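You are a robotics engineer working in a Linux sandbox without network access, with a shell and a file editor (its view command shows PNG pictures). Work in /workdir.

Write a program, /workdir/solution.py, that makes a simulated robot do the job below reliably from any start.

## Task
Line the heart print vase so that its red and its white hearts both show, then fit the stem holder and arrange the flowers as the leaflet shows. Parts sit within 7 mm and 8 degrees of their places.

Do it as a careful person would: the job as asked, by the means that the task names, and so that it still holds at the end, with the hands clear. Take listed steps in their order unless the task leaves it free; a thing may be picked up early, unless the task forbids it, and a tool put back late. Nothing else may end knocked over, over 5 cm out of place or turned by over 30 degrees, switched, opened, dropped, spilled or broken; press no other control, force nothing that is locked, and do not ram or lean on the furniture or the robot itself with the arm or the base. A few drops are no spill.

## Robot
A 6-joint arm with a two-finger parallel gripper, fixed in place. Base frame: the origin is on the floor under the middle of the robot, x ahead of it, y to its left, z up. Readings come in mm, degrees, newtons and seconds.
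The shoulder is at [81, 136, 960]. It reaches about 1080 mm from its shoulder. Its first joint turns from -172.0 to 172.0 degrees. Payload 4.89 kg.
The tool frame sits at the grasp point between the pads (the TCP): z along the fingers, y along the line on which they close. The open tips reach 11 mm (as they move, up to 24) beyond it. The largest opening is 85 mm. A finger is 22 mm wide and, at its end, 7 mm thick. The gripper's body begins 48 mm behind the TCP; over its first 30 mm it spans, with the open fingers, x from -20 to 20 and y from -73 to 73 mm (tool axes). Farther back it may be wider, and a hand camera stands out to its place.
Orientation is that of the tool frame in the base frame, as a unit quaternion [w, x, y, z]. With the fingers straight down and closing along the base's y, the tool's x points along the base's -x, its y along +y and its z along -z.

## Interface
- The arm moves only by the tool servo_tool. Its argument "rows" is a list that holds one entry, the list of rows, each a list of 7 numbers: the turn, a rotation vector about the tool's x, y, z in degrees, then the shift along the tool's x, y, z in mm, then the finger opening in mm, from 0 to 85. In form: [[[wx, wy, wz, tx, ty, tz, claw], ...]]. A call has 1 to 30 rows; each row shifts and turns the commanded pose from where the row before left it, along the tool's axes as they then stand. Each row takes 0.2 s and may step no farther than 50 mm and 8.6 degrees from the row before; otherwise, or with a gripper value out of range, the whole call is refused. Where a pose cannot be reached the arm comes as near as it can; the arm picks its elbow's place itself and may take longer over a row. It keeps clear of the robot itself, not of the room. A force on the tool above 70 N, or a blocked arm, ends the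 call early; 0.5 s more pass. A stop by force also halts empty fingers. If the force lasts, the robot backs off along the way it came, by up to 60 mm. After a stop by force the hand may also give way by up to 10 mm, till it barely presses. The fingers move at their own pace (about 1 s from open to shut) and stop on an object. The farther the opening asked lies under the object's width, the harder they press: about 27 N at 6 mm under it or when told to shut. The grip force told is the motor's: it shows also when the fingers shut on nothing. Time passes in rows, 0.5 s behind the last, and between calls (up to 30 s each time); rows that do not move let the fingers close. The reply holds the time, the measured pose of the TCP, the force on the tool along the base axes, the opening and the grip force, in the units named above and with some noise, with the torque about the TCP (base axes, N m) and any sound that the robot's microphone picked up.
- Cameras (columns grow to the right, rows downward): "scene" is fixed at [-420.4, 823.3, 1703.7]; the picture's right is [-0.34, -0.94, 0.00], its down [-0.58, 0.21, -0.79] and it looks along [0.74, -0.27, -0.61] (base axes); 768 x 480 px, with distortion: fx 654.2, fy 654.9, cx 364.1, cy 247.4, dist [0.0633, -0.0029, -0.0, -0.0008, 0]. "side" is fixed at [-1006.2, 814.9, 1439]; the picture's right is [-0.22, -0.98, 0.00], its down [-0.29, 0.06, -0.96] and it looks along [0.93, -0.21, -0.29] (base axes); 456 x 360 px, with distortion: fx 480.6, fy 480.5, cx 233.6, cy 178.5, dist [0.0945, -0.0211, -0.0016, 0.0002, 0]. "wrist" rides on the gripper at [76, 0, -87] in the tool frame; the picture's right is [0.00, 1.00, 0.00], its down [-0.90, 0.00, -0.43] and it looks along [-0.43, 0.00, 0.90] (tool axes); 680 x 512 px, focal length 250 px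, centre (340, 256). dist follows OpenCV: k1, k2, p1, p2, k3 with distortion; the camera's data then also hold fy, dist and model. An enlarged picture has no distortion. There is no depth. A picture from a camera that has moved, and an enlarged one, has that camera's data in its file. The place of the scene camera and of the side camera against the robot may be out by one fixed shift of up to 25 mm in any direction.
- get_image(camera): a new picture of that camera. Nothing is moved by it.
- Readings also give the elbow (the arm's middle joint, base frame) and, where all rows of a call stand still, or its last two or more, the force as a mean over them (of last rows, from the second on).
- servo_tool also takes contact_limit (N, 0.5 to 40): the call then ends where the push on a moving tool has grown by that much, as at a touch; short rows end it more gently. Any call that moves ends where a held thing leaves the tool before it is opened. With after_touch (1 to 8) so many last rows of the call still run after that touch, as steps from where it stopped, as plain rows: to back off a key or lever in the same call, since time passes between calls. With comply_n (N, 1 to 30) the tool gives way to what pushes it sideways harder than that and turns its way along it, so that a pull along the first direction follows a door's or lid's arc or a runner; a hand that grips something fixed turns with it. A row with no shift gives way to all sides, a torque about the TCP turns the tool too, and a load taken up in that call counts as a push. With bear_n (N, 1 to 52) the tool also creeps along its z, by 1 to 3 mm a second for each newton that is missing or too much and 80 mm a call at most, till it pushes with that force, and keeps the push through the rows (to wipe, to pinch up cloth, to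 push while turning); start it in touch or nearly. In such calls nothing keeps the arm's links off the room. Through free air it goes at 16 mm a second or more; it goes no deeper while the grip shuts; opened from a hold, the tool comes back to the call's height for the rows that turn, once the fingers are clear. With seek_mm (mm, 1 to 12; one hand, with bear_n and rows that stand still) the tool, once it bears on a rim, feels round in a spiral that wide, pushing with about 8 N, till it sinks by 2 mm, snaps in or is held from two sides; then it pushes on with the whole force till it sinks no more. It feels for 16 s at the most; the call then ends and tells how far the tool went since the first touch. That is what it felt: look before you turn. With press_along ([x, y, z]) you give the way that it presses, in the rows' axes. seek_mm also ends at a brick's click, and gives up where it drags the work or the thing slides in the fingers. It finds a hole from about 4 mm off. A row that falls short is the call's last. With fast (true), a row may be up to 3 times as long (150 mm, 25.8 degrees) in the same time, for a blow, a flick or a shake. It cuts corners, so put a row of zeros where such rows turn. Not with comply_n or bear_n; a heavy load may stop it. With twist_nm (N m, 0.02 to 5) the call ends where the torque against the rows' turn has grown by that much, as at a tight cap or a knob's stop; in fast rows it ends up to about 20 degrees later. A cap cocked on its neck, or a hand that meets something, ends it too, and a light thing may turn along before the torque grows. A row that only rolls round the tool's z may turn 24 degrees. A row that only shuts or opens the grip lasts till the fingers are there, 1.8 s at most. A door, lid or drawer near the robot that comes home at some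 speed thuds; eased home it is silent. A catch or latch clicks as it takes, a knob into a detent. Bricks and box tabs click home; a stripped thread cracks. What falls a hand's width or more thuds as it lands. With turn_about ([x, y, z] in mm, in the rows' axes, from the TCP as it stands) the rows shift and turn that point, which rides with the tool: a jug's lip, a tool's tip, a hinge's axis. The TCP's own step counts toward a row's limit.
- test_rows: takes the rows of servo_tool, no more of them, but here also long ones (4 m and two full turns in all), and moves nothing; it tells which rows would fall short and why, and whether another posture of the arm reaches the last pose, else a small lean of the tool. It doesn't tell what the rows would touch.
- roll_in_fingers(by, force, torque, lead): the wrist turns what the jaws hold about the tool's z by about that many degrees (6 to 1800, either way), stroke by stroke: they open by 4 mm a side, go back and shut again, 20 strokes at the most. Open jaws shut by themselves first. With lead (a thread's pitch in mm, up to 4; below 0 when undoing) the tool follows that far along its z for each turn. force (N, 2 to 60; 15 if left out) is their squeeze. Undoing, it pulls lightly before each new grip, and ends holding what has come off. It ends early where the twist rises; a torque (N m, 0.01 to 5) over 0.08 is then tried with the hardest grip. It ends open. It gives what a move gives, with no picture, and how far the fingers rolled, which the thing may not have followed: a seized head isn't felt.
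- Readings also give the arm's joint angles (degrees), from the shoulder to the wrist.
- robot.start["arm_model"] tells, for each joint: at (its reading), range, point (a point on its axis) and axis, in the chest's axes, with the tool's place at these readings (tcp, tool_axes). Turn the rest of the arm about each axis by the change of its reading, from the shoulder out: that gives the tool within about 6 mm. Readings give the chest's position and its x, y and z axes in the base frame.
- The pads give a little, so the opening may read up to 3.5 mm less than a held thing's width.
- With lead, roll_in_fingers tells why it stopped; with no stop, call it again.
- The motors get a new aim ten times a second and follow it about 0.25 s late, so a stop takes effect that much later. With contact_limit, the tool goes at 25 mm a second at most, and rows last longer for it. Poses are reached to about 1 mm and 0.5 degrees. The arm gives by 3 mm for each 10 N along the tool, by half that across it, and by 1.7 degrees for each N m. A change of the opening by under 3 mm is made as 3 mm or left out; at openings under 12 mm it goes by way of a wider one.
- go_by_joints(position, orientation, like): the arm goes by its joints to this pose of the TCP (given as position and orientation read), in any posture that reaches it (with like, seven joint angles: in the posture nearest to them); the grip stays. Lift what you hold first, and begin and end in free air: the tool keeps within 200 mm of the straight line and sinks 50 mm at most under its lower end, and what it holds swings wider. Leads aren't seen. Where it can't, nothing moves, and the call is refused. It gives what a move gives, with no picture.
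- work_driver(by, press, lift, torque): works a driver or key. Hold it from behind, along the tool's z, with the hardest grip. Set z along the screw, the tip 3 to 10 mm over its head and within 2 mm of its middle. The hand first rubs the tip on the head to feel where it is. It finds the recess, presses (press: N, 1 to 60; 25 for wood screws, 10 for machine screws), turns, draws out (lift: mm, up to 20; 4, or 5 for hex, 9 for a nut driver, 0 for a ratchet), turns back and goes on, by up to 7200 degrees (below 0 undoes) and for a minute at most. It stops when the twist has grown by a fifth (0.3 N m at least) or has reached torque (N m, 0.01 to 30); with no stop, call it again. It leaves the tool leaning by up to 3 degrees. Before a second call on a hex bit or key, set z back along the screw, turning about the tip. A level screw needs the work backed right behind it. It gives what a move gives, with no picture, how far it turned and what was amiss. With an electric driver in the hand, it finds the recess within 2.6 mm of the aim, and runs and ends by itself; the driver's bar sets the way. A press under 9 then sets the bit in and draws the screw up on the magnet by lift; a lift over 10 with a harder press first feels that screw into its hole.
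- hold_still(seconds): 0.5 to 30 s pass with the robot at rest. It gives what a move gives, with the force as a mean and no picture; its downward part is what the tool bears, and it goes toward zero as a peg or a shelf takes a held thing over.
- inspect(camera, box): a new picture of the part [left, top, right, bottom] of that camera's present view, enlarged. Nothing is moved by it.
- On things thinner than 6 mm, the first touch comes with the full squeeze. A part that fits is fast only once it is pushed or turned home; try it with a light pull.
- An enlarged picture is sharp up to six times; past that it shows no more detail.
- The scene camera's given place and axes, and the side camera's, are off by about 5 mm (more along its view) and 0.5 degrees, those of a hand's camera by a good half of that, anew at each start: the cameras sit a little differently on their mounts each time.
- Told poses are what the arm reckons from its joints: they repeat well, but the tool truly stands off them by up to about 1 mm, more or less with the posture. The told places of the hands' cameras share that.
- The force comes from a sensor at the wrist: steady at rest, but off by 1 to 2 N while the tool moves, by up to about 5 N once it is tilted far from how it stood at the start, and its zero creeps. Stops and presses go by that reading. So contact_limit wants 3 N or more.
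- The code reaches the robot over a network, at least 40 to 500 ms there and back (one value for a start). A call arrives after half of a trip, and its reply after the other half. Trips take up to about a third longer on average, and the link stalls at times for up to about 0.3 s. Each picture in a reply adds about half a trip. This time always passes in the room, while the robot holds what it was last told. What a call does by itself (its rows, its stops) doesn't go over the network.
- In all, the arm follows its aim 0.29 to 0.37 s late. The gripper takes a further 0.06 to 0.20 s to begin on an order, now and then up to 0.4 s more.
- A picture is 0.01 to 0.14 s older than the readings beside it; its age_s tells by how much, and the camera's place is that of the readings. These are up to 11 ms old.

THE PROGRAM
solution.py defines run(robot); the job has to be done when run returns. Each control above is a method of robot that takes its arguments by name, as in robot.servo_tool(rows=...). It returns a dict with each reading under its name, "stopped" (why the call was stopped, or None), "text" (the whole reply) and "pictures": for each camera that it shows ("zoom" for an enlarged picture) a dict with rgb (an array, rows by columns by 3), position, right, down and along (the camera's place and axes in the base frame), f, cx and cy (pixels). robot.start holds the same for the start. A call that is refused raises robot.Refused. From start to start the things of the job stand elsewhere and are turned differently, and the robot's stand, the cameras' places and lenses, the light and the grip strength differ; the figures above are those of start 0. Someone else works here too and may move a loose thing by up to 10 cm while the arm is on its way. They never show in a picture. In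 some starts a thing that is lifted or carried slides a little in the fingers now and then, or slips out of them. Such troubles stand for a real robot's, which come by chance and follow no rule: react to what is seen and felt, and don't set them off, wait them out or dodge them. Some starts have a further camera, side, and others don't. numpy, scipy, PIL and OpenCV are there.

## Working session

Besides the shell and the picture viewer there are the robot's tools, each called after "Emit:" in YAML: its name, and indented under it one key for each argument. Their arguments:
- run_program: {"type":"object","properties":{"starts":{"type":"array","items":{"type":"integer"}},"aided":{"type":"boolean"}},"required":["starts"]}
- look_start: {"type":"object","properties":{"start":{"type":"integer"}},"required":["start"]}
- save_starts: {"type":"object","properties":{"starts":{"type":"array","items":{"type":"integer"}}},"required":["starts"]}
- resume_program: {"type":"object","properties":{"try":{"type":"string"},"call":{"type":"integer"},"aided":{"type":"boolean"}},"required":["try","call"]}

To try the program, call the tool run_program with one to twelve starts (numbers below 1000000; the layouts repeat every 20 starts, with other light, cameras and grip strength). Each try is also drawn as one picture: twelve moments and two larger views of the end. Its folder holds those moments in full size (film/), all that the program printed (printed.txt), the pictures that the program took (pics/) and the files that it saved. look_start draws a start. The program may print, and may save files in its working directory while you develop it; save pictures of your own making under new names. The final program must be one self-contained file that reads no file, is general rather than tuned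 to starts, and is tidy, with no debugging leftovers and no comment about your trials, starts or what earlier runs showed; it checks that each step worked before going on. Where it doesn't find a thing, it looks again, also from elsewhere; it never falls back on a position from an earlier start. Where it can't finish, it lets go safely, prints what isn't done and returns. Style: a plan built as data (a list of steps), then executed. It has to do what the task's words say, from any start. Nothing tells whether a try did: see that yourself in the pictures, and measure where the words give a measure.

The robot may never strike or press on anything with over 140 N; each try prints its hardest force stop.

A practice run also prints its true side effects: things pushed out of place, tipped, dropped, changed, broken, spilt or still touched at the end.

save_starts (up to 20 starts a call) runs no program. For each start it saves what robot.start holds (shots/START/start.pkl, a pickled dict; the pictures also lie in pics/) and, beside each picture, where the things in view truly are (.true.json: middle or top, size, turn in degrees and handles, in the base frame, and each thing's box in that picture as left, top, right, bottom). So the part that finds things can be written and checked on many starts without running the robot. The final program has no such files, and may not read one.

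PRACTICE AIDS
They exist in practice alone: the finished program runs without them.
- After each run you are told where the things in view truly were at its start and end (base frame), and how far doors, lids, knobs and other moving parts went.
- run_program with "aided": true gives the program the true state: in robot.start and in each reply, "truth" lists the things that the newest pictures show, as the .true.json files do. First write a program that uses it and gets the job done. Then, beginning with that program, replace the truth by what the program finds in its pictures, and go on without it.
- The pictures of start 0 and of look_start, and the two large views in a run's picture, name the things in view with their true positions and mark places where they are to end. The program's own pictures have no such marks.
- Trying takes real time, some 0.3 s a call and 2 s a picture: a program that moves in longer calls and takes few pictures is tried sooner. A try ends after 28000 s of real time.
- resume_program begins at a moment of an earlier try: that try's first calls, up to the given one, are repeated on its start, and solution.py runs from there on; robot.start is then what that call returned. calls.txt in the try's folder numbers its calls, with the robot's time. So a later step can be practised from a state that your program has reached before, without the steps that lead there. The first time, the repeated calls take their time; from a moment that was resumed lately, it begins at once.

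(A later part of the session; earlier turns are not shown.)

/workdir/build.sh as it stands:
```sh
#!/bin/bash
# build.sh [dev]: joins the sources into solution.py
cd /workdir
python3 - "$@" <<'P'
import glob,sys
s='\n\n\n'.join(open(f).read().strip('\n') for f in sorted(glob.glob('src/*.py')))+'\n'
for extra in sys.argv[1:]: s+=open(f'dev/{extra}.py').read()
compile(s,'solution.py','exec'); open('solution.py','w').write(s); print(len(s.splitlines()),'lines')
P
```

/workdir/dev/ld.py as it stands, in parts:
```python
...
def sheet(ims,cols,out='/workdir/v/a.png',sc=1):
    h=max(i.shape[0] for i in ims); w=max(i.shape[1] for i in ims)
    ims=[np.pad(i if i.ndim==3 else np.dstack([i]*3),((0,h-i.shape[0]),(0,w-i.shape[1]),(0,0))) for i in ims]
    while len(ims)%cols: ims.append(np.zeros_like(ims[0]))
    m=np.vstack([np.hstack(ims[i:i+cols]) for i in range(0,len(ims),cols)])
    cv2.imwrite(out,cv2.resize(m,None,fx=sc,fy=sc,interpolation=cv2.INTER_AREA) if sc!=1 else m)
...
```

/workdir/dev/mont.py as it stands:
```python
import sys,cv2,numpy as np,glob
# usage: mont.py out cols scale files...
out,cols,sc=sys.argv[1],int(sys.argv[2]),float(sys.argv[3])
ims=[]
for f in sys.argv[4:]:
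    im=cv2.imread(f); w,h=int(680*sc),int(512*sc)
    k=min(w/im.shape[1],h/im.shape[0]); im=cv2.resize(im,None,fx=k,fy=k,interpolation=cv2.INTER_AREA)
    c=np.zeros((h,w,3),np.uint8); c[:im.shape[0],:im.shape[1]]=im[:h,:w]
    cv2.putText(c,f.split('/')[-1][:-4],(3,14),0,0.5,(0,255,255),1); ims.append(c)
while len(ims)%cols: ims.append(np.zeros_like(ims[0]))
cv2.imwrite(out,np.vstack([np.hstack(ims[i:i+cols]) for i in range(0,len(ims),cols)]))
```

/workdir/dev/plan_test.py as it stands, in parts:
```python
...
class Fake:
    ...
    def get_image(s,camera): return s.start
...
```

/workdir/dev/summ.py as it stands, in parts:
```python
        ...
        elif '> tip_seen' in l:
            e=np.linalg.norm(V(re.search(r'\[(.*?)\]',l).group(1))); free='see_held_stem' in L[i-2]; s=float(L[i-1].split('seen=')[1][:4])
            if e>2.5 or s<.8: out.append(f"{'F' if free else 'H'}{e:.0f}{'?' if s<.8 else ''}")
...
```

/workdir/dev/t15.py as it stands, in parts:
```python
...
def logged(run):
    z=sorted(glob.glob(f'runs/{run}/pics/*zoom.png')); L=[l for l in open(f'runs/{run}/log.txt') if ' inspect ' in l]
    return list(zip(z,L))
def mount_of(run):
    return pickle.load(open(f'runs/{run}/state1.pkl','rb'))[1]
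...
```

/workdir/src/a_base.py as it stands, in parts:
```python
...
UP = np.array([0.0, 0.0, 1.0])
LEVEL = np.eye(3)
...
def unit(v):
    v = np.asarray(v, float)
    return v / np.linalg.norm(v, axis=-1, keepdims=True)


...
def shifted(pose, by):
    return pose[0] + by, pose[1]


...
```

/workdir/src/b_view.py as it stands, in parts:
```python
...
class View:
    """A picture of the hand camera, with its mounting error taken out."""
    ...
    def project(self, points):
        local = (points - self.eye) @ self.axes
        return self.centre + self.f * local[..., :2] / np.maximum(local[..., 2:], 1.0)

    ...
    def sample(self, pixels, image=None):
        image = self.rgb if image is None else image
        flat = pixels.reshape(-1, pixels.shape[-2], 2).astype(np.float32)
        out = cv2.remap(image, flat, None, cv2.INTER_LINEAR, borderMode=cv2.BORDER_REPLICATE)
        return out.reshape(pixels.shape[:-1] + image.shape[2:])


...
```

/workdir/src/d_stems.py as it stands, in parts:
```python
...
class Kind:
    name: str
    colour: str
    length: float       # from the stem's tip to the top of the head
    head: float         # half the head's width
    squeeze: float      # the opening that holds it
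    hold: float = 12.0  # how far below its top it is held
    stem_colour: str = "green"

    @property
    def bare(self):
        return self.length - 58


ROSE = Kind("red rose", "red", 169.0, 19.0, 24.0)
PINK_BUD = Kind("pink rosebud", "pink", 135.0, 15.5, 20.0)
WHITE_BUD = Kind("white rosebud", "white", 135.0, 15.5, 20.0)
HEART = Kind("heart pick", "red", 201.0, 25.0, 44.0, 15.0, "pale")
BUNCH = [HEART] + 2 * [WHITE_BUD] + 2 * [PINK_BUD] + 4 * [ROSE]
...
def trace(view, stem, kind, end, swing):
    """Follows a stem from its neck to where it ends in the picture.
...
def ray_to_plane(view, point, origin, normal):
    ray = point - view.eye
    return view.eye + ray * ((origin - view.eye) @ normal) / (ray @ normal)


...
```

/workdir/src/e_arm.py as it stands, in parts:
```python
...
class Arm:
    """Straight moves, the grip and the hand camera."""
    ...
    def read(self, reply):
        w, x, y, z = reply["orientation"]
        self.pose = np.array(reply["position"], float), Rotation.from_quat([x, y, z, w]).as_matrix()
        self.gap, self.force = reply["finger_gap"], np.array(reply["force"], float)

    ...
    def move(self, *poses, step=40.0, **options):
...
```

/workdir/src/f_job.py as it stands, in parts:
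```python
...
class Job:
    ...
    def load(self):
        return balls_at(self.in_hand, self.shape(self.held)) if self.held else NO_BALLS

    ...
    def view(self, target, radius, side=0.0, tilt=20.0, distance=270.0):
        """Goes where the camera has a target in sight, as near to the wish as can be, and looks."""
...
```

```bash
cd /workdir && for x in "13 10" "13 12" "14 9" "18 11" "17 10"; do set -- $x; echo "== $x"; awk "/=== step $2 /,/=== step $(($2+1)) /" runs/030_start$1/log.txt | grep "see_held_stem in\|tip_seen\|push_in\|grip<take" | cut -c1-215 | sed 's/  */ /g; s/ > //; s/see_held_stem//'; done; python3 - <<'P'
import pickle
T=pickle.load(open('/workdir/runs/030_start13/truths.pkl','rb')); print(len(T),[c for c,t in T][:30]); print({x['name'] for c,t in T for x in t})
P
```

```text
== 13 10
205 327.7 grip<take_stem<plant 3 [690.6 441.8 929.7] F [2.4 1.3 2.9] g 29.3 11.1 
tip_seen [-0.4 0.4 0.2] 
 in hand [ 94.3 -0. 137.7] axis [-34.5 0.4 -45.8] | at [357.9 584.7 937.6] mid [ 377.7 569.5 1018.3] true [([378.0, 569.0, 1018.0], 1.0, 18, [929.0, 1106.0])] 
tip_seen [ 8. 0.2 -1.9] 
tip_seen [ 7.6 -0.3 -1.9] 
tip_seen [ 0.4 -0.4 -0.2] 
 in hand [ 93.7 -8.3 137.8] axis [-34.3 3. -45.8] | at [378.3 570.3 937.2] mid [ 395.6 554.3 1018.4] true [([397.0, 552.0, 1019.0], 1.0, 15, [930.0, 1107.0])] (0.6s)
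tip_seen [ 1.1 0.7 -0.2] 
219 347.6 feel<push_in<plant 7 [ 554.3 617.8 1059.5] F [2.5 1.7 2.4] g 29.3 10.4 
220 350.4 feel<push_in<plant 11 [ 548.2 622.4 1036. ] F [2.7 2.1 3.2] g 29.3 10.4 stopped in row 11: the force on the tool changed by as much as was ask 
push_in depth 35.1 
== 13 12
247 397.1 grip<take_stem<plant 3 [736.1 482.2 929.6] F [2.1 1.3 3.4] g 29.3 10.8 
tip_seen [ 0.9 -0.6 0. ] 
 in hand [106.8 0.4 128.2] axis [-38.9 0. -42.1] | at [358.7 583.3 937.1] mid [ 342.2 562.8 1017.3] true [([342.0, 562.0, 1017.0], -87.0, 18, [929.0, 1106.0])] 
tip_seen [4. 7.3 2.9] 
tip_seen [3.2 6.9 2.6] 
tip_seen [0.3 0.4 0.2] 
 in hand [104.7 8.5 129.8] axis [-38.1 -2.8 -42.7] | at [378.5 569. 938. ] mid [ 360.9 544.4 1016.9] true [([359.0, 545.0, 1019.0], -86.0, 22, [931.0, 1107.0])] 
tip_seen [ 0.4 -1.8 -0.4] 
260 413.8 feel<push_in<plant 7 [ 443. 609.4 1061.4] F [ 2.1 -0.2 0.6] g 29.3 10.7 
261 416.7 feel<push_in<plant 12 [ 448. 615.1 1036. ] F [ 2. -0.3 1.7] g 29.3 10.5 stopped in row 11: the force on the tool changed by as much as was ask 
push_in depth 35.4 
== 14 9
173 298.7 grip<take_stem<plant 3 [604.3 550.1 930.3] F [ 0.6 -0.2 2.7] g 30.0 11.7 
tip_seen [ 1.1 1.1 -0.5] 
 in hand [ 94.2 0.6 138.5] axis [-34. 0.1 -46.1] | at [361.9 612.6 935.9] mid [ 375.7 633.5 1016.6] true [([378.0, 634.0, 1016.0], -38.0, 19, [929.0, 1102.0])] 
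tip_seen [-4.8 -7.3 3.1] 
180 313.5 feel<push_in<plant 8 [ 535.9 755.3 1064.2] F [0.4 0.3 0.7] g 30.0 12.1 
181 316.0 feel<push_in<plant 12 [ 533.1 750.9 1048.7] F [0.2 0.3 0.1] g 30.0 11.4 stopped in row 8: the force on the tool changed by as much as was aske 
push_in depth 26.0 
tip_seen [ 0.3 0.9 -0.3] 
 in hand [ 93.4 0.9 139.1] axis [-33.7 -0.1 -46.4] | at [359.9 613.3 937.7] mid [ 375.2 633.5 1018.3] true [([378.0, 634.0, 1017.0], -38.0, 19, [931.0, 1103.0])] (1.4s)
tip_seen [-4.8 -7.3 3.1] 
188 330.4 feel<push_in<plant 8 [ 537.6 754.9 1064.6] F [-0.4 0.1 0.6] g 30.0 11.8 
189 332.9 feel<push_in<plant 12 [ 534.6 751.7 1050.1] F [-0.2 0.4 0.1] g 30.0 12.0 stopped in row 8: the force on the tool changed by as much as was aske 
push_in depth 24.5 
192 338.4 grip<take_again<plant 3 [ 533.5 750.6 1050.5] F [ 0.1 -0.1 0.6] g 29.5 12.6 
193 339.7 feel<push_in<plant 7 [ 533.5 750.6 1050.5] F [0.5 0.1 0.6] g 29.5 12.5 stopped in row 2: the force on the tool changed by as much as was aske 
push_in depth 24.5 
== 18 11
233 412.3 grip<take_stem<plant 3 [640.1 602.1 927.8] F [0.8 1.3 0.3] g 28.5 18.5 
tip_seen [-1.3 -0.9 -0.1] 
 in hand [130.4 -0.3 101. ] axis [-47.2 0.1 -32.4] | at [377.7 560.9 939.1] mid [ 359.2 578.2 1019.6] true [([361.0, 579.0, 1020.0], -116.0, 18, [932.0, 1107.0])] (0.6s)
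tip_seen [2.4 1.1 0.4] 
tip_seen [-1.8 -1.2 -0.2] 
 in hand [131.7 -0.3 99.2] axis [-47.7 0.1 -31.8] | at [377.1 559.6 937.9] mid [ 358.1 577.3 1018.3] true [([360.0, 578.0, 1019.0], -116.0, 18, [931.0, 1106.0])] 
tip_seen [4.4 1.8 0.8] 
tip_seen [-1.3 -1.1 -0. ] 
 in hand [132.6 -0.5 97.8] axis [-48. 0.2 -31.3] | at [378. 559.3 937.4] mid [ 359.3 577.2 1017.8] true [([362.0, 579.0, 1018.0], -116.0, 18, [931.0, 1106.0])] 
tip_seen [4.2 1.1 0.8] 
248 439.3 feel<push_in<plant 8 [ 454.9 683.9 1067.9] F [-1.7 2.7 2.5] g 28.5 18.4 stopped in row 6: the force on the tool changed by as much as was aske 
push_in depth 0.4 
tip_seen [5.6 3.9 0.8] 
tip_seen [-0.7 -0.2 -0.2] 
 in hand [129.1 -0.3 102.9] axis [-46.8 0. -33.1] | at [396.5 544.2 936.8] mid [ 374.7 559.2 1017. ] true [([375.0, 559.0, 1017.0], -116.0, 19, [930.0, 1104.0])] 
tip_seen [ 5.2 -2.9 1.9] 
tip_seen [ 4.3 -4.4 2.1] 
tip_seen [-0.3 -0.2 -0. ] 
 in hand [128.5 -6.6 103.6] axis [-46.5 2.2 -33.4] | at [398. 545.8 938.1] mid [ 376.4 565.1 1017.5] true [([376.0, 564.0, 1019.0], -118.0, 21, [931.0, 1106.0])] 
tip_seen [ 1.5 -0.5 0.5] 
264 461.0 feel<push_in<plant 7 [ 456.5 682.1 1060.6] F [-2.5 3.5 1.8] g 28.5 18.8 
265 464.2 feel<push_in<plant 12 [ 462.3 677.3 1035.1] F [-2.2 3.4 1.9] g 28.5 18.3 stopped in row 12: the force on the tool changed by as much as was ask 
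push_in depth 35.3 
== 17 10
214 324.8 grip<take_stem<plant 3 [691.4 443. 931.2] F [1.9 1.8 2.2] g 28.9 15.0 
tip_seen [2.1 3.4 0.1] 
tip_seen [-0.3 -0.5 -0. ] 
 in hand [ 78.1 -0.8 149.2] axis [-28.5 0.5 -49.7] | at [364.1 585.3 938.2] mid [ 384.2 568.3 1018.5] true [([386.0, 566.0, 1021.0], 4.0, 18, [933.0, 1110.0])] 
tip_seen [ 1. 0.3 -0.2] 
225 338.9 feel<push_in<plant 8 [ 538.5 639.6 1063. ] F [-0.5 0.4 0.4] g 28.3 15.1 
226 342.0 feel<push_in<plant 12 [ 531.2 644.1 1036. ] F [-0.3 0. 1.6] g 28.3 14.8 stopped in row 12: the force on the tool changed by as much as was ask 
push_in depth 37.6 
265 [1, 2, 3, 4, 5, 6, 7, 8, 9, 10, 11, 12, 13, 14, 15, 16, 17, 18, 19, 20, 21, 22, 23, 24, 25, 26, 27, 28, 29, 30]
{'white rosebud', 'white card liner', 'white paper strip', 'stem holder', 'pink card liner', 'stem block', 'teaspoon', 'butterfly box flap', 'red rose', 'string art plaque', 'leaflet', 'pink rosebud', 'red card liner', 'gem bowl', 'heart print vase', 'heart pick', 'white paper sheet', 'liner board'}
```

```bash
cd /workdir && grep -n "^20[5-9]\|^21[0-3]\|^=== step 10" runs/030_start13/log.txt | cut -c1-150; sed -n 1,4p runs/030_start13/calls.txt; grep -n " 3[23][0-9]\.[0-9]" runs/030_start13/calls.txt | head -12; awk '/=== step 10 /,/=== step 11 /' runs/030_start13/log.txt | grep route
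cat > dev/x3.py <<'P'
def run(robot):
    np.set_printoptions(precision=1,suppress=True)
    arm=Arm(robot); arm.opening=24
    start=arm.pose
    def truth():
        t=robot.get_image(camera='wrist')['truth']
        x=min((x for x in t if x['name']=='red rose'),key=lambda x:np.linalg.norm(x['centre']-arm.pose[0]))
        return (x['centre']-arm.pose[0])@arm.pose[1],x['yaw'],x['tilt']
    print(*truth())
    for rep in range(14):
        arm.move(shifted(start,np.array([-80,-60,120])),shifted(start,np.array([60,-150,100])),start)
        print(*truth(),arm.gap)
P
./build.sh x3
```

```text
400:=== step 10 plant ['red rose', 0] after call 198 wall 670s cpu 20s
410:205  327.7 grip<take_stem<plant               3 [690.6 441.8 929.7] F [2.4 1.3 2.9] g 29.3 11.1  
411:206  329.9 take_stem<plant                    7 [691.1 442.2 980.7] F [ 2.1  1.2 -0.2] g 29.3 10.7  
414:207  332.6 travel<see_held_stem<aim           9 [ 396.7  547.2 1095.5] F [2.6 1.9 1.9] g 29.3 10.9  
415:208        look<see_held_stem<aim             inspect [242, 86, 431, 229]
420:209  335.9 travel<aim<plant                   10 [ 559.4  613.7 1082.2] F [2.2 2.1 2.5] g 29.3 10.4  
421:210        look<aim<plant                     inspect [242, 44, 487, 229]
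427:211  338.9 travel<see_held_stem<aim           7 [ 399.1  545.3 1095.5] F [2.9 2.  1.8] g 29.3 10.7  
428:212        look<see_held_stem<aim             inspect [243, 86, 432, 229]
432:213  340.2 travel<see_held_stem<aim           1 [ 411.4  531.5 1096.1] F [2.4 2.4 2. ] g 29.3 10.6  
1 0.1 s get_image
2 3.2 s servo_tool
3 3.3 s inspect
4 5.4 s servo_tool
201:201 321.0 s servo_tool
202:202 323.8 s servo_tool
203:203 323.9 s inspect
204:204 325.0 s servo_tool
205:205 327.7 s servo_tool
206:206 329.9 s servo_tool
207:207 332.6 s servo_tool
208:208 332.7 s inspect
209:209 335.9 s servo_tool
210:210 336.1 s inspect
211:211 338.9 s servo_tool
212:212 339.1 s inspect
       > route [ 566.  609. 1106.] [691. 442. 975.] 
       > route [ 396.  547. 1095.] 
       > route [ 476.  593. 1210.] [ 573.  599. 1175.] [ 560.  613. 1083.] 
       > route [ 597.  549. 1109.] [ 399.  546. 1094.] 
       > route [ 411.  532. 1096.] 
       > route [ 571.  527. 1140.] [ 560.  613. 1083.] 
1459 lines
```

Emit:
resume_program:
  try: "030_start13"
  call: 207
  aided: true

```text
start 13: the program ran to its end; ended at 386 s after 30 calls; force stops 0; side effects: stem is still touched; picture: runs/031_start13/film.png
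truly, at the start (base frame, mm): heart print vase middle [494.0, 669.0, 833.0], turned 51.0 degrees; pink card liner middle [360.0, 860.0, 831.0], turned -43.0 degrees; stem holder middle [287.0, 783.0, 796.0], turned -43.0 degrees; heart pick middle [695.0, 543.0, 864.0], turned -48.0 degrees; red rose middle [643.0, 599.0, 847.0], turned -48.0 degrees; white rosebud middle [551.0, 515.0, 831.0], turned -48.0 degrees; red rose middle [743.0, 487.0, 847.0], turned -48.0 degrees; pink rosebud middle [601.0, 461.0, 831.0], turned -48.0 degrees; red rose middle [597.0, 558.0, 848.0], turned -48.0 degrees; white rosebud middle [651.0, 405.0, 831.0], turned -48.0 degrees; red rose middle [696.0, 445.0, 848.0], turned -48.0 degrees; pink rosebud middle [646.0, 501.0, 831.0], turned -48.0 degrees
truly, at the end (base frame, mm): heart print vase middle [494.0, 669.0, 833.0], turned 50.0 degrees; pink card liner middle [495.0, 669.0, 836.0], turned -45.0 degrees; stem holder middle [495.0, 669.0, 903.0], turned -36.0 degrees; heart pick middle [492.0, 668.0, 994.0], turned -36.0 degrees; red rose middle [643.0, 599.0, 847.0], turned -48.0 degrees; white rosebud middle [533.0, 673.0, 944.0], turned 45.0 degrees; red rose middle [743.0, 487.0, 847.0], turned -48.0 degrees; pink rosebud middle [487.0, 706.0, 944.0], turned -122.0 degrees; red rose middle [521.0, 703.0, 960.0], turned -60.0 degrees; white rosebud middle [457.0, 662.0, 944.0], turned -41.0 degrees; red rose middle [388.0, 562.0, 1034.0], turned 3.0 degrees; pink rosebud middle [499.0, 631.0, 944.0], turned 38.0 degrees; stem block middle [647.0, 501.0, 780.0], turned -48.0 degrees; leaflet middle [737.0, 708.0, 893.0], turned -43.0 degrees
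truly, parts that move: butterfly box flap turns from 0 (shut) to 95 (open) degrees: -0 at the start, -0 to -0 on the way, -0 at the end
[43.7 -0.2 69.8] 1.0 18
[43.8 -4.9 68.1] 1.0 15 29.3
[44.1 -5.  68.3] 1.0 14 29.3
[43.7 -4.5 68.5] 1.0 15 29.3
[44.  -4.9 68.3] 1.0 14 29.3
[41.6 -6.2 66.1] 3.0 13 28.9
[38.3 -7.4 60.9] 4.0 13 28.9
[38.2 -7.5 61. ] 3.0 13 28.9
[38.8 -7.4 60.9] 3.0 13 28.9
[36.1 -6.7 58.2] 4.0 15 28.3
[36.  -6.9 57.5] 4.0 15 28.3
[36.4 -6.6 58.5] 4.0 15 28.3
[36.  -7.1 58.3] 5.0 15 28.3
[35.1 -7.  53.7] 3.0 16 28.3
[34.7 -7.2 53.2] 3.0 16 28.3
```

```bash
cd /workdir && awk "/=== step 11 /,/=== step 12 /" runs/030_start18/log.txt | grep "trace" | cut -c1-150 | tail -11; python3 - <<'P'
import sys; sys.path.insert(0,'/workdir/dev')
import os; os.chdir('/workdir')
from t15 import *
fs=[f for f,l in logged('030_start18') if 233<int(l.split()[0])<262 and ('look<see_held_stem' in l or 'look<aim' in l)]
import subprocess
subprocess.run(['python3','dev/mont.py','v/a.png','4','0.6']+fs[:8])
P
```

```text
       > trace red rose end[0.3 0.4 1.1] head[  0.5   0.9 157. ] seen=1.00 
       > trace red rose end[-0.   0.  -4.9] head[  0.   0. 157.] seen=1.00 
       > trace red rose end[0.5 0.9 3.7] head[ -0.1  -0.2 157. ] seen=1.00 
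       > trace red rose end[ 0.1  0.2 -4.2] head[ -0.   0. 157.] seen=0.98 
       > trace red rose end[0.8 1.3 2.9] head[  0.1   0.2 157. ] seen=1.00 
       > trace red rose end[0.  0.  6.1] head[  0.   0. 157.] seen=1.00 
       > trace red rose end[-0.1 -0.2 -3. ] head[  0.1   0.2 157. ] seen=1.00 
       > trace red rose end[2.8 4.7 1.4] head[  0.6   1.1 157. ] seen=1.00 
       > trace red rose end[ 3.2  5.3 -0.4] head[  0.1   0.2 157. ] seen=1.00 
       > trace red rose end[ 0.  -0.  -2.5] head[  0.1   0.2 157. ] seen=1.00 
       > trace red rose end[ 0.7  1.1 -0.8] head[ -0.1  -0.2 157. ] seen=1.00 
```

View /workdir/v/a.png

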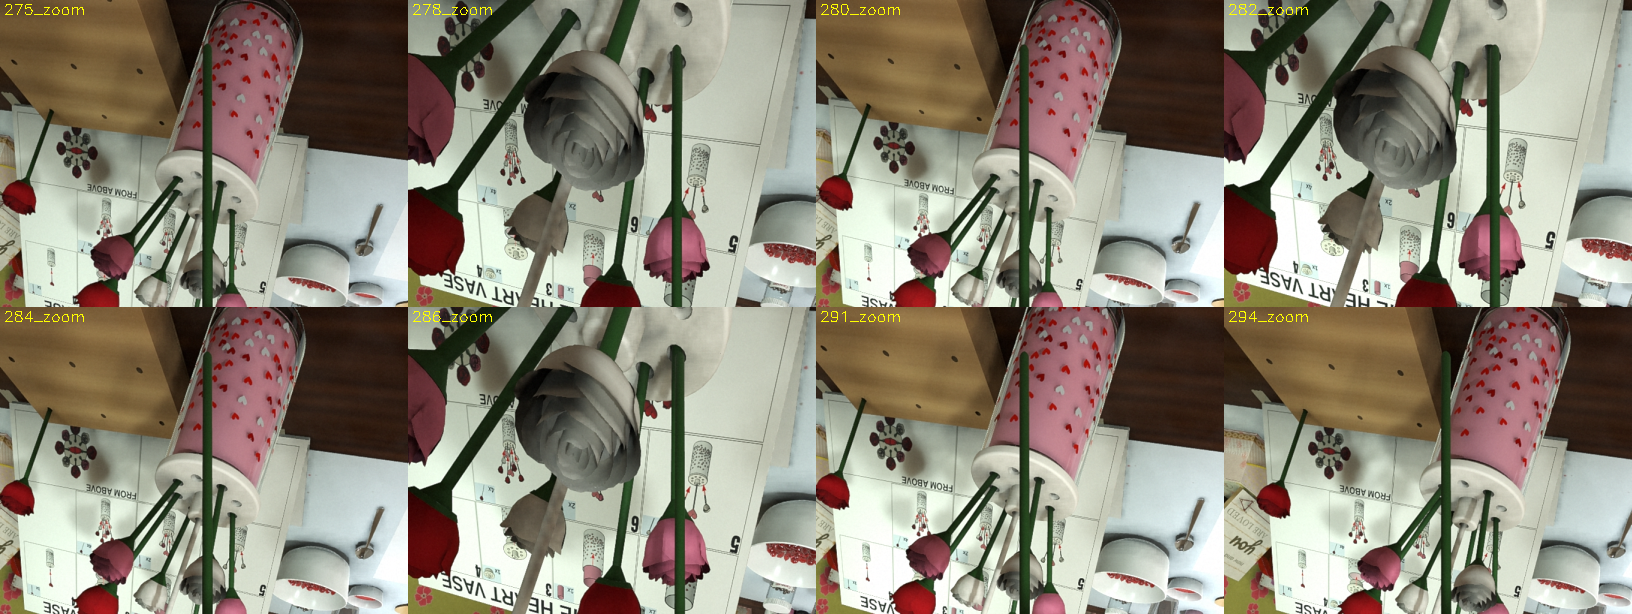

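```bash
cd /workdir && python3 - <<'P'
import sys; sys.path.insert(0,'/workdir/dev')
from t15 import *
ims=[]
for s in (18,13):
    L=logged(f'030_start{s}')
    fs=[L[i+1][0] for i in range(len(L)-1) if 'see_standing<take' in L[i][1] and 'see_standing<take' in L[i+1][1]]
    for f in [fs[i] for i in (0,2,4,5,6,7)]:
        ims.append(cv2.imread(f)[150:512,200:480])
sheet(ims,6)
P
```

```text
(no output)
```

View /workdir/v/a.png

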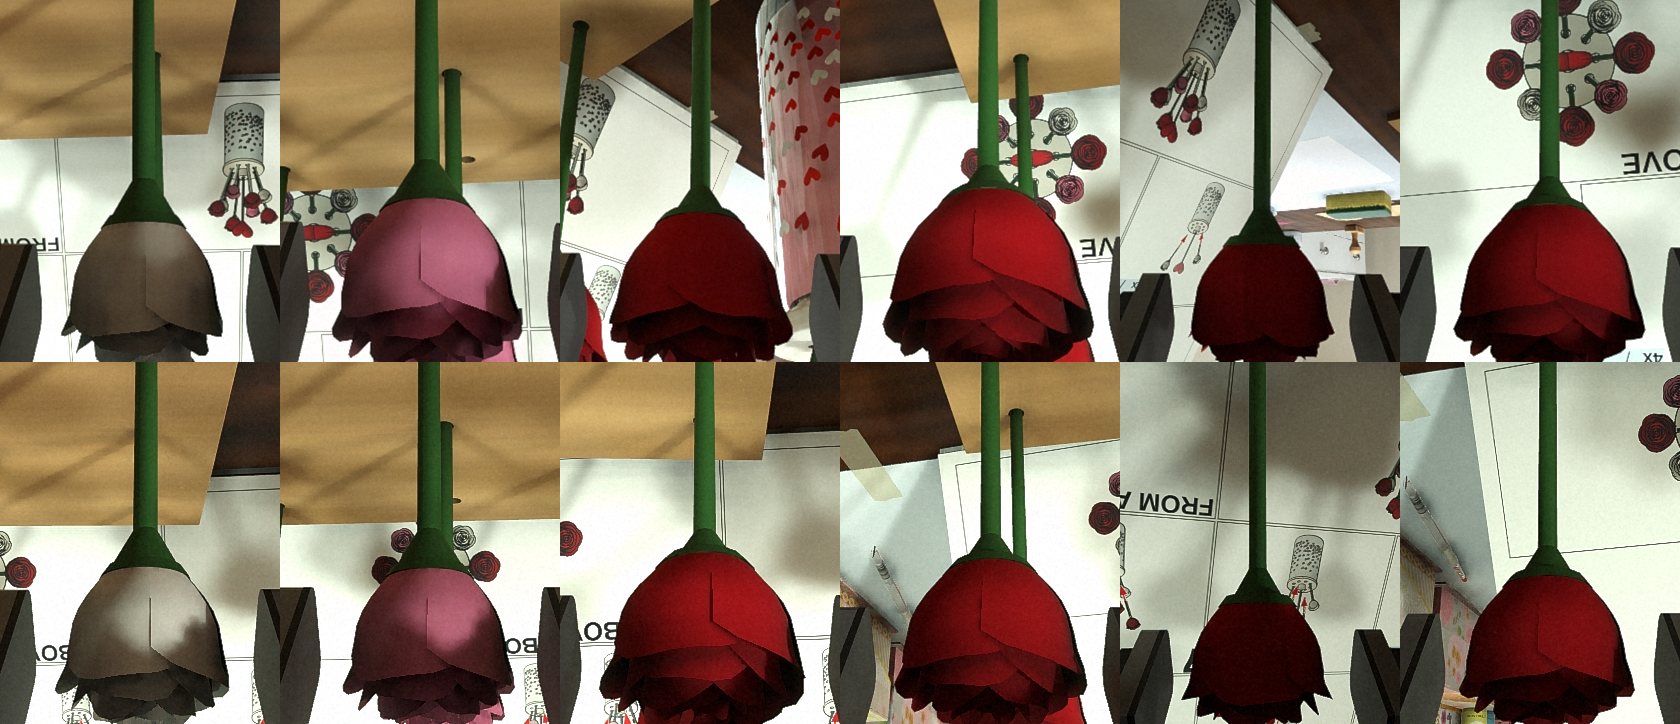

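```bash
cd /workdir && cat >> src/d_stems.py <<'P'


def find_neck(view, tip, axis, kind):
    """A point on the line of sight to where the stem's colour gives way to the head's."""
    side = unit(np.cross(axis, view.eye - tip))
    points = tip + (kind.neck + np.arange(-24, 16, 0.2))[:, None] * axis
    rgb = view.sample(view.project(points[:, None] + np.linspace(-1.2, 1.2, 9)[:, None] * side)).mean(1)
    hue = np.clip(np.log((rgb[:, 1] + 4) / (rgb[:, 0] + 4)), -0.7, 0.7)
    return points[ndimage.gaussian_filter1d(hue, 4, order=1).argmin()]
P
python3 - <<'P'
def sub(f,a,b,n=1):
    s=open(f).read(); assert s.count(a)==n,(f,a,s.count(a)); open(f,'w').write(s.replace(a,b))
D='/workdir/src/d_stems.py'
sub(D,"    head: float         # half the head's width\n","    neck: float         # from the tip to where the head's colour begins\n    collar: float       # the radius there\n    head: float         # half the head's width\n")
sub(D,'169.0, 19.0','169.0, 138.0, 8.0, 19.0'); sub(D,'135.0, 15.5','135.0, 110.0, 7.0, 15.5',2); sub(D,'201.0, 25.0','201.0, 160.0, 2.0, 25.0')
P
cat > dev/t21.py <<'P'
import sys; sys.path.insert(0,'dev')
from t15 import *
K={k.name:k for k in BUNCH}; out={n:[] for n in K}
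for s in range(11,19):
    run=f'030_start{s}'; m=mount_of(run); T=dict(pickle.load(open(f'runs/{run}/truths.pkl','rb')))
    txt=open(f'runs/{run}/log.txt').read().split('\n')
    for f,l in logged(run):
        if 'see_standing<take' not in l: continue
        i=txt.index(l.rstrip('\n')); k=HEART if 'heart' in txt[i+1] else K[re.search('trace (.*?) end',txt[i+1]).group(1)]
        v=View(load(f),m,None); c=int(l.split()[0])
        ts=[np.array(t['centre']) for t in T[c] if t['name']==k.name]; t=min(ts,key=lambda p:np.linalg.norm(v.project(p)-[340,256]))
        tip=np.array([*t[:2],763.]); pose=(tip,LEVEL)
        if k is not HEART:
            end,head,seen=trace(v,pose,k,37,7); foot=ray_to_plane(v,end,tip+37*UP,UP); ah=unit((foot-v.eye)*[1,1,0]); foot+=2.3*ah
            ax=unit(head+ah*((foot-tip)@ah)-foot); d=(foot-tip)@ah; tip=foot-37*ax
        else: ax=UP; d=0
        p=find_neck(v,tip,ax,k); r=unit(p-v.eye); cot=-(r@ax)/np.linalg.norm(np.cross(r,ax))
        out[k.name].append(((p-tip)@ax,cot,d))
for n,a in out.items():
    a=np.array(a); A=np.column_stack([np.ones(len(a)),-a[:,1]]); x=np.linalg.lstsq(A,a[:,0],rcond=None)[0]
    print(n,len(a),'h,rho',x,'sd %.2f'%np.std(A@x-a[:,0]),'cot',np.percentile(a[:,1],[0,25,50,75,100]),'foot-true',a[:,2].mean().round(2),a[:,2].std().round(2))
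    o=np.argsort(a[:,1]); print('   ',[f'{b[:,1].mean():.2f}:{b[:,0].mean():.1f}±{b[:,0].std():.1f}' for b in np.array_split(a[o],5 if len(a)>10 else 1)])
P
python3 dev/t21.py
```

```text
heart pick 8 h,rho [162.9    6.44] sd 0.75 cot [0.99 1.01 1.02 1.04 1.06] foot-true 0.0 0.0
    ['1.02:156.3±0.8']
white rosebud 32 h,rho [107.23   7.6 ] sd 0.42 cot [0.08 0.44 0.56 0.77 1.  ] foot-true -0.78 0.84
    ['0.16:106.1±0.8', '0.50:103.6±0.4', '0.57:102.8±0.2', '0.73:101.5±1.2', '0.99:99.8±0.5']
pink rosebud 32 h,rho [101.68   3.08] sd 4.38 cot [0.07 0.46 0.7  0.91 1.2 ] foot-true -1.05 4.64
    ['0.23:98.1±8.2', '0.59:102.6±1.0', '0.71:100.7±0.4', '0.90:99.4±1.9', '1.18:96.4±0.5']
red rose 64 h,rho [127.96   0.8 ] sd 6.72 cot [0.11 0.48 0.62 0.91 1.28] foot-true -1.1 3.23
    ['0.34:128.1±9.5', '0.49:124.1±9.4', '0.66:129.4±4.6', '0.90:128.9±1.5', '1.07:126.6±2.0']
```

```bash
cd /workdir && sed -i 's/a=np.array(a); A=/a=np.array(a); print((abs(a[:,2]+.8)>=2.5).sum(),end=" "); a=a[abs(a[:,2]+.8)<2.5]; A=/; s/t=min(ts,key=lambda p:np.linalg.norm(v.project(p)-\[340,256\]))/t=min(ts,key=lambda p:np.linalg.norm((p-tcp)[:2]))/' dev/t21.py && sed -i "s/^        v=View(load(f),m,None); c=int/        tcp=np.array(re.search(r'\\\\[(.*?)\\\\]',[x for x in txt[:i] if ' F \[' in x][-1]).group(1).split(),float)\n&/" dev/t21.py && python3 dev/t21.py
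```

```text
0 heart pick 8 h,rho [162.9    6.44] sd 0.75 cot [0.99 1.01 1.02 1.04 1.06] foot-true 0.0 0.0
    ['1.02:156.3±0.8']
0 white rosebud 32 h,rho [107.23   7.6 ] sd 0.42 cot [0.08 0.44 0.56 0.77 1.  ] foot-true -0.78 0.84
    ['0.16:106.1±0.8', '0.50:103.6±0.4', '0.57:102.8±0.2', '0.73:101.5±1.2', '0.99:99.8±0.5']
0 pink rosebud 32 h,rho [107.8    9.52] sd 0.60 cot [0.07 0.46 0.7  0.91 1.2 ] foot-true -0.39 0.74
    ['0.26:105.2±0.9', '0.59:102.6±1.0', '0.71:100.7±0.4', '0.90:99.4±1.9', '1.18:96.4±0.5']
0 red rose 64 h,rho [137.74  10.32] sd 1.15 cot [0.11 0.5  0.62 0.91 1.28] foot-true -0.45 1.08
    ['0.35:134.2±1.2', '0.54:132.2±0.7', '0.67:130.4±1.2', '0.90:128.9±1.5', '1.07:126.6±2.0']
```

```bash
cd /workdir && ls && ls src dev && wc -l src/* && cat build.sh resume.sh && cat src/a_base.py
```

```text
build.sh
dev
pics
resume.sh
runs
shots
solution.py
src
start0
v
dev:
dbg.py
e1.py
e2.py
e3.py
e4.py
kin.py
ld.py
lib0.py
mont.py
plan_test.py
res.py
src_020
study.py
summ.py
t1.py
t10.py
t11.py
t12.py
t13.py
t14.py
t15.py
t16.py
t17.py
t18.py
t19.py
t2.py
t20.py
t21.py
t3.py
t4.py
t5.py
t6.py
t7.py
t8.py
t9.py
x1.py
x2.py
x3.py

src:
a_base.py
b_view.py
c_parts.py
d_stems.py
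e_arm.py
f_job.py
  108 src/a_base.py
  171 src/b_view.py
  109 src/c_parts.py
  191 src/d_stems.py
  254 src/e_arm.py
  621 src/f_job.py
 1454 total
#!/bin/bash
# build.sh [dev]: joins the sources into solution.py
cd /workdir
python3 - "$@" <<'P'
import glob,sys
s='\n\n\n'.join(open(f).read().strip('\n') for f in sorted(glob.glob('src/*.py')))+'\n'
for extra in sys.argv[1:]: s+=open(f'dev/{extra}.py').read()
compile(s,'solution.py','exec'); open('solution.py','w').write(s); print(len(s.splitlines()),'lines')
P
#!/bin/bash
# resume.sh RUN STEP : builds a dev solution that goes on from that step
cd /workdir
python3 - "$@" <<'P'
import sys,glob
d=glob.glob(f'runs/{sys.argv[1]}*')[0]; k=int(sys.argv[2])
open('dev/res.py','w').write(f"_RESUME[0]={open(f'{d}/state{k}.pkl','rb').read()!r}\nPLAN=PLAN[{k}:]\n")
print(d,[l for l in open(d+'/log.txt') if l.startswith(f'=== step {k} ')][0])
P
./build.sh dbg res
"""Lines the heart print vase, fits the stem holder and arranges the flowers.

Everything is measured with the hand camera. Lengths are in mm, angles in degrees.
A pose is a pair (position, 3x3 axes) in the base frame unless it is said to be in
the hand.
"""
import contextlib
import copy
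import itertools
from dataclasses import dataclass
from functools import partial

import cv2
import numpy as np
from scipy import ndimage
from scipy.optimize import least_squares, linear_sum_assignment
from scipy.spatial.transform import Rotation

UP = np.array([0.0, 0.0, 1.0])
LEVEL = np.eye(3)

# ---------------------------------------------------------------- the kit

TABLE, TABLE_BEARING = 760.0, 50.0
BOARD_HEIGHT, BLOCK_HEIGHT, BLOCK_FLOOR = 8.0, 40.0, 3.0
VASE_RADIUS, VASE_BORE, VASE_HEIGHT, VASE_FLOOR = 42.5, 39.5, 145.0, 12.0
LIP_RADIUS, LIP_HEIGHT = 41.5, 145.8
LINER_RADIUS, LINER_HEIGHT = 37.4, 126.0
# The holder's origin is the middle of its flange's top face.
FLANGE_RADIUS, FLANGE_THICK, SHOULDER_THICK, HOLDER_DEPTH = 46.0, 6.0, 6.0, 36.0
KNOB_RADIUS, KNOB_HEIGHT, KNOB_MOUTH = 11.0, 19.3, 4.0
HOLE_RING, HOLE_LEAN, HOLE_DEPTH, MIDDLE_DEPTH = 26.3, 18.0, 33.0, 38.0
MOUTH_RING, HOLE_MOUTH = 27.2, 4.5
STEM_RADIUS = 2.0


# ---------------------------------------------------------------- geometry

def unit(v):
    v = np.asarray(v, float)
    return v / np.linalg.norm(v, axis=-1, keepdims=True)


def heading(angle):
    a = np.radians(angle)
    return np.stack([np.cos(a), np.sin(a), 0.0 * a], -1)


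def bearing(v):
    return np.degrees(np.arctan2(v[1], v[0]))


def wrap(angle, period=360.0):
    return (angle + period / 2) % period - period / 2


def turn(vector):
    return Rotation.from_rotvec(vector, degrees=True).as_matrix()


def turn_of(axes):
    return Rotation.from_matrix(axes).as_rotvec(degrees=True)


def angle_between(a, b):
    return np.degrees(np.arccos(np.clip(unit(a) @ unit(b), -1, 1)))


def frame(z, x):
    """Axes with the given z, and with x as near to the given one as can be."""
    z = unit(z)
    x = unit(x - z * (z @ x))
    return np.column_stack([x, np.cross(z, x), z])


def leaning(azimuth, tilt, axis=UP):
    """Tool axes that point down `axis`, tilted towards `azimuth`, the camera below."""
    ahead = frame(axis, heading(azimuth))[:, 0]
    t = np.radians(tilt)
    return frame(ahead * np.sin(t) - axis * np.cos(t), -ahead * np.cos(t) - axis * np.sin(t))


def compose(a, b):
    return a[0] + a[1] @ b[0], a[1] @ b[1]


def invert(a):
    return -a[1].T @ a[0], a[1].T


def shifted(pose, by):
    return pose[0] + by, pose[1]


def placed(pose, points):
    return pose[0] + np.asarray(points) @ pose[1].T


def between(a, b, shares):
    """Positions and axes along the straight way from pose a to pose b."""
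    shares = np.asarray(shares)[:, None]
    return a[0] + shares * (b[0] - a[0]), turn(shares * turn_of(b[1] @ a[1].T)) @ a[1]


def circle(radius, z=0.0, count=48):
    return radius * heading(np.arange(count) * 360.0 / count) + z * UP
```

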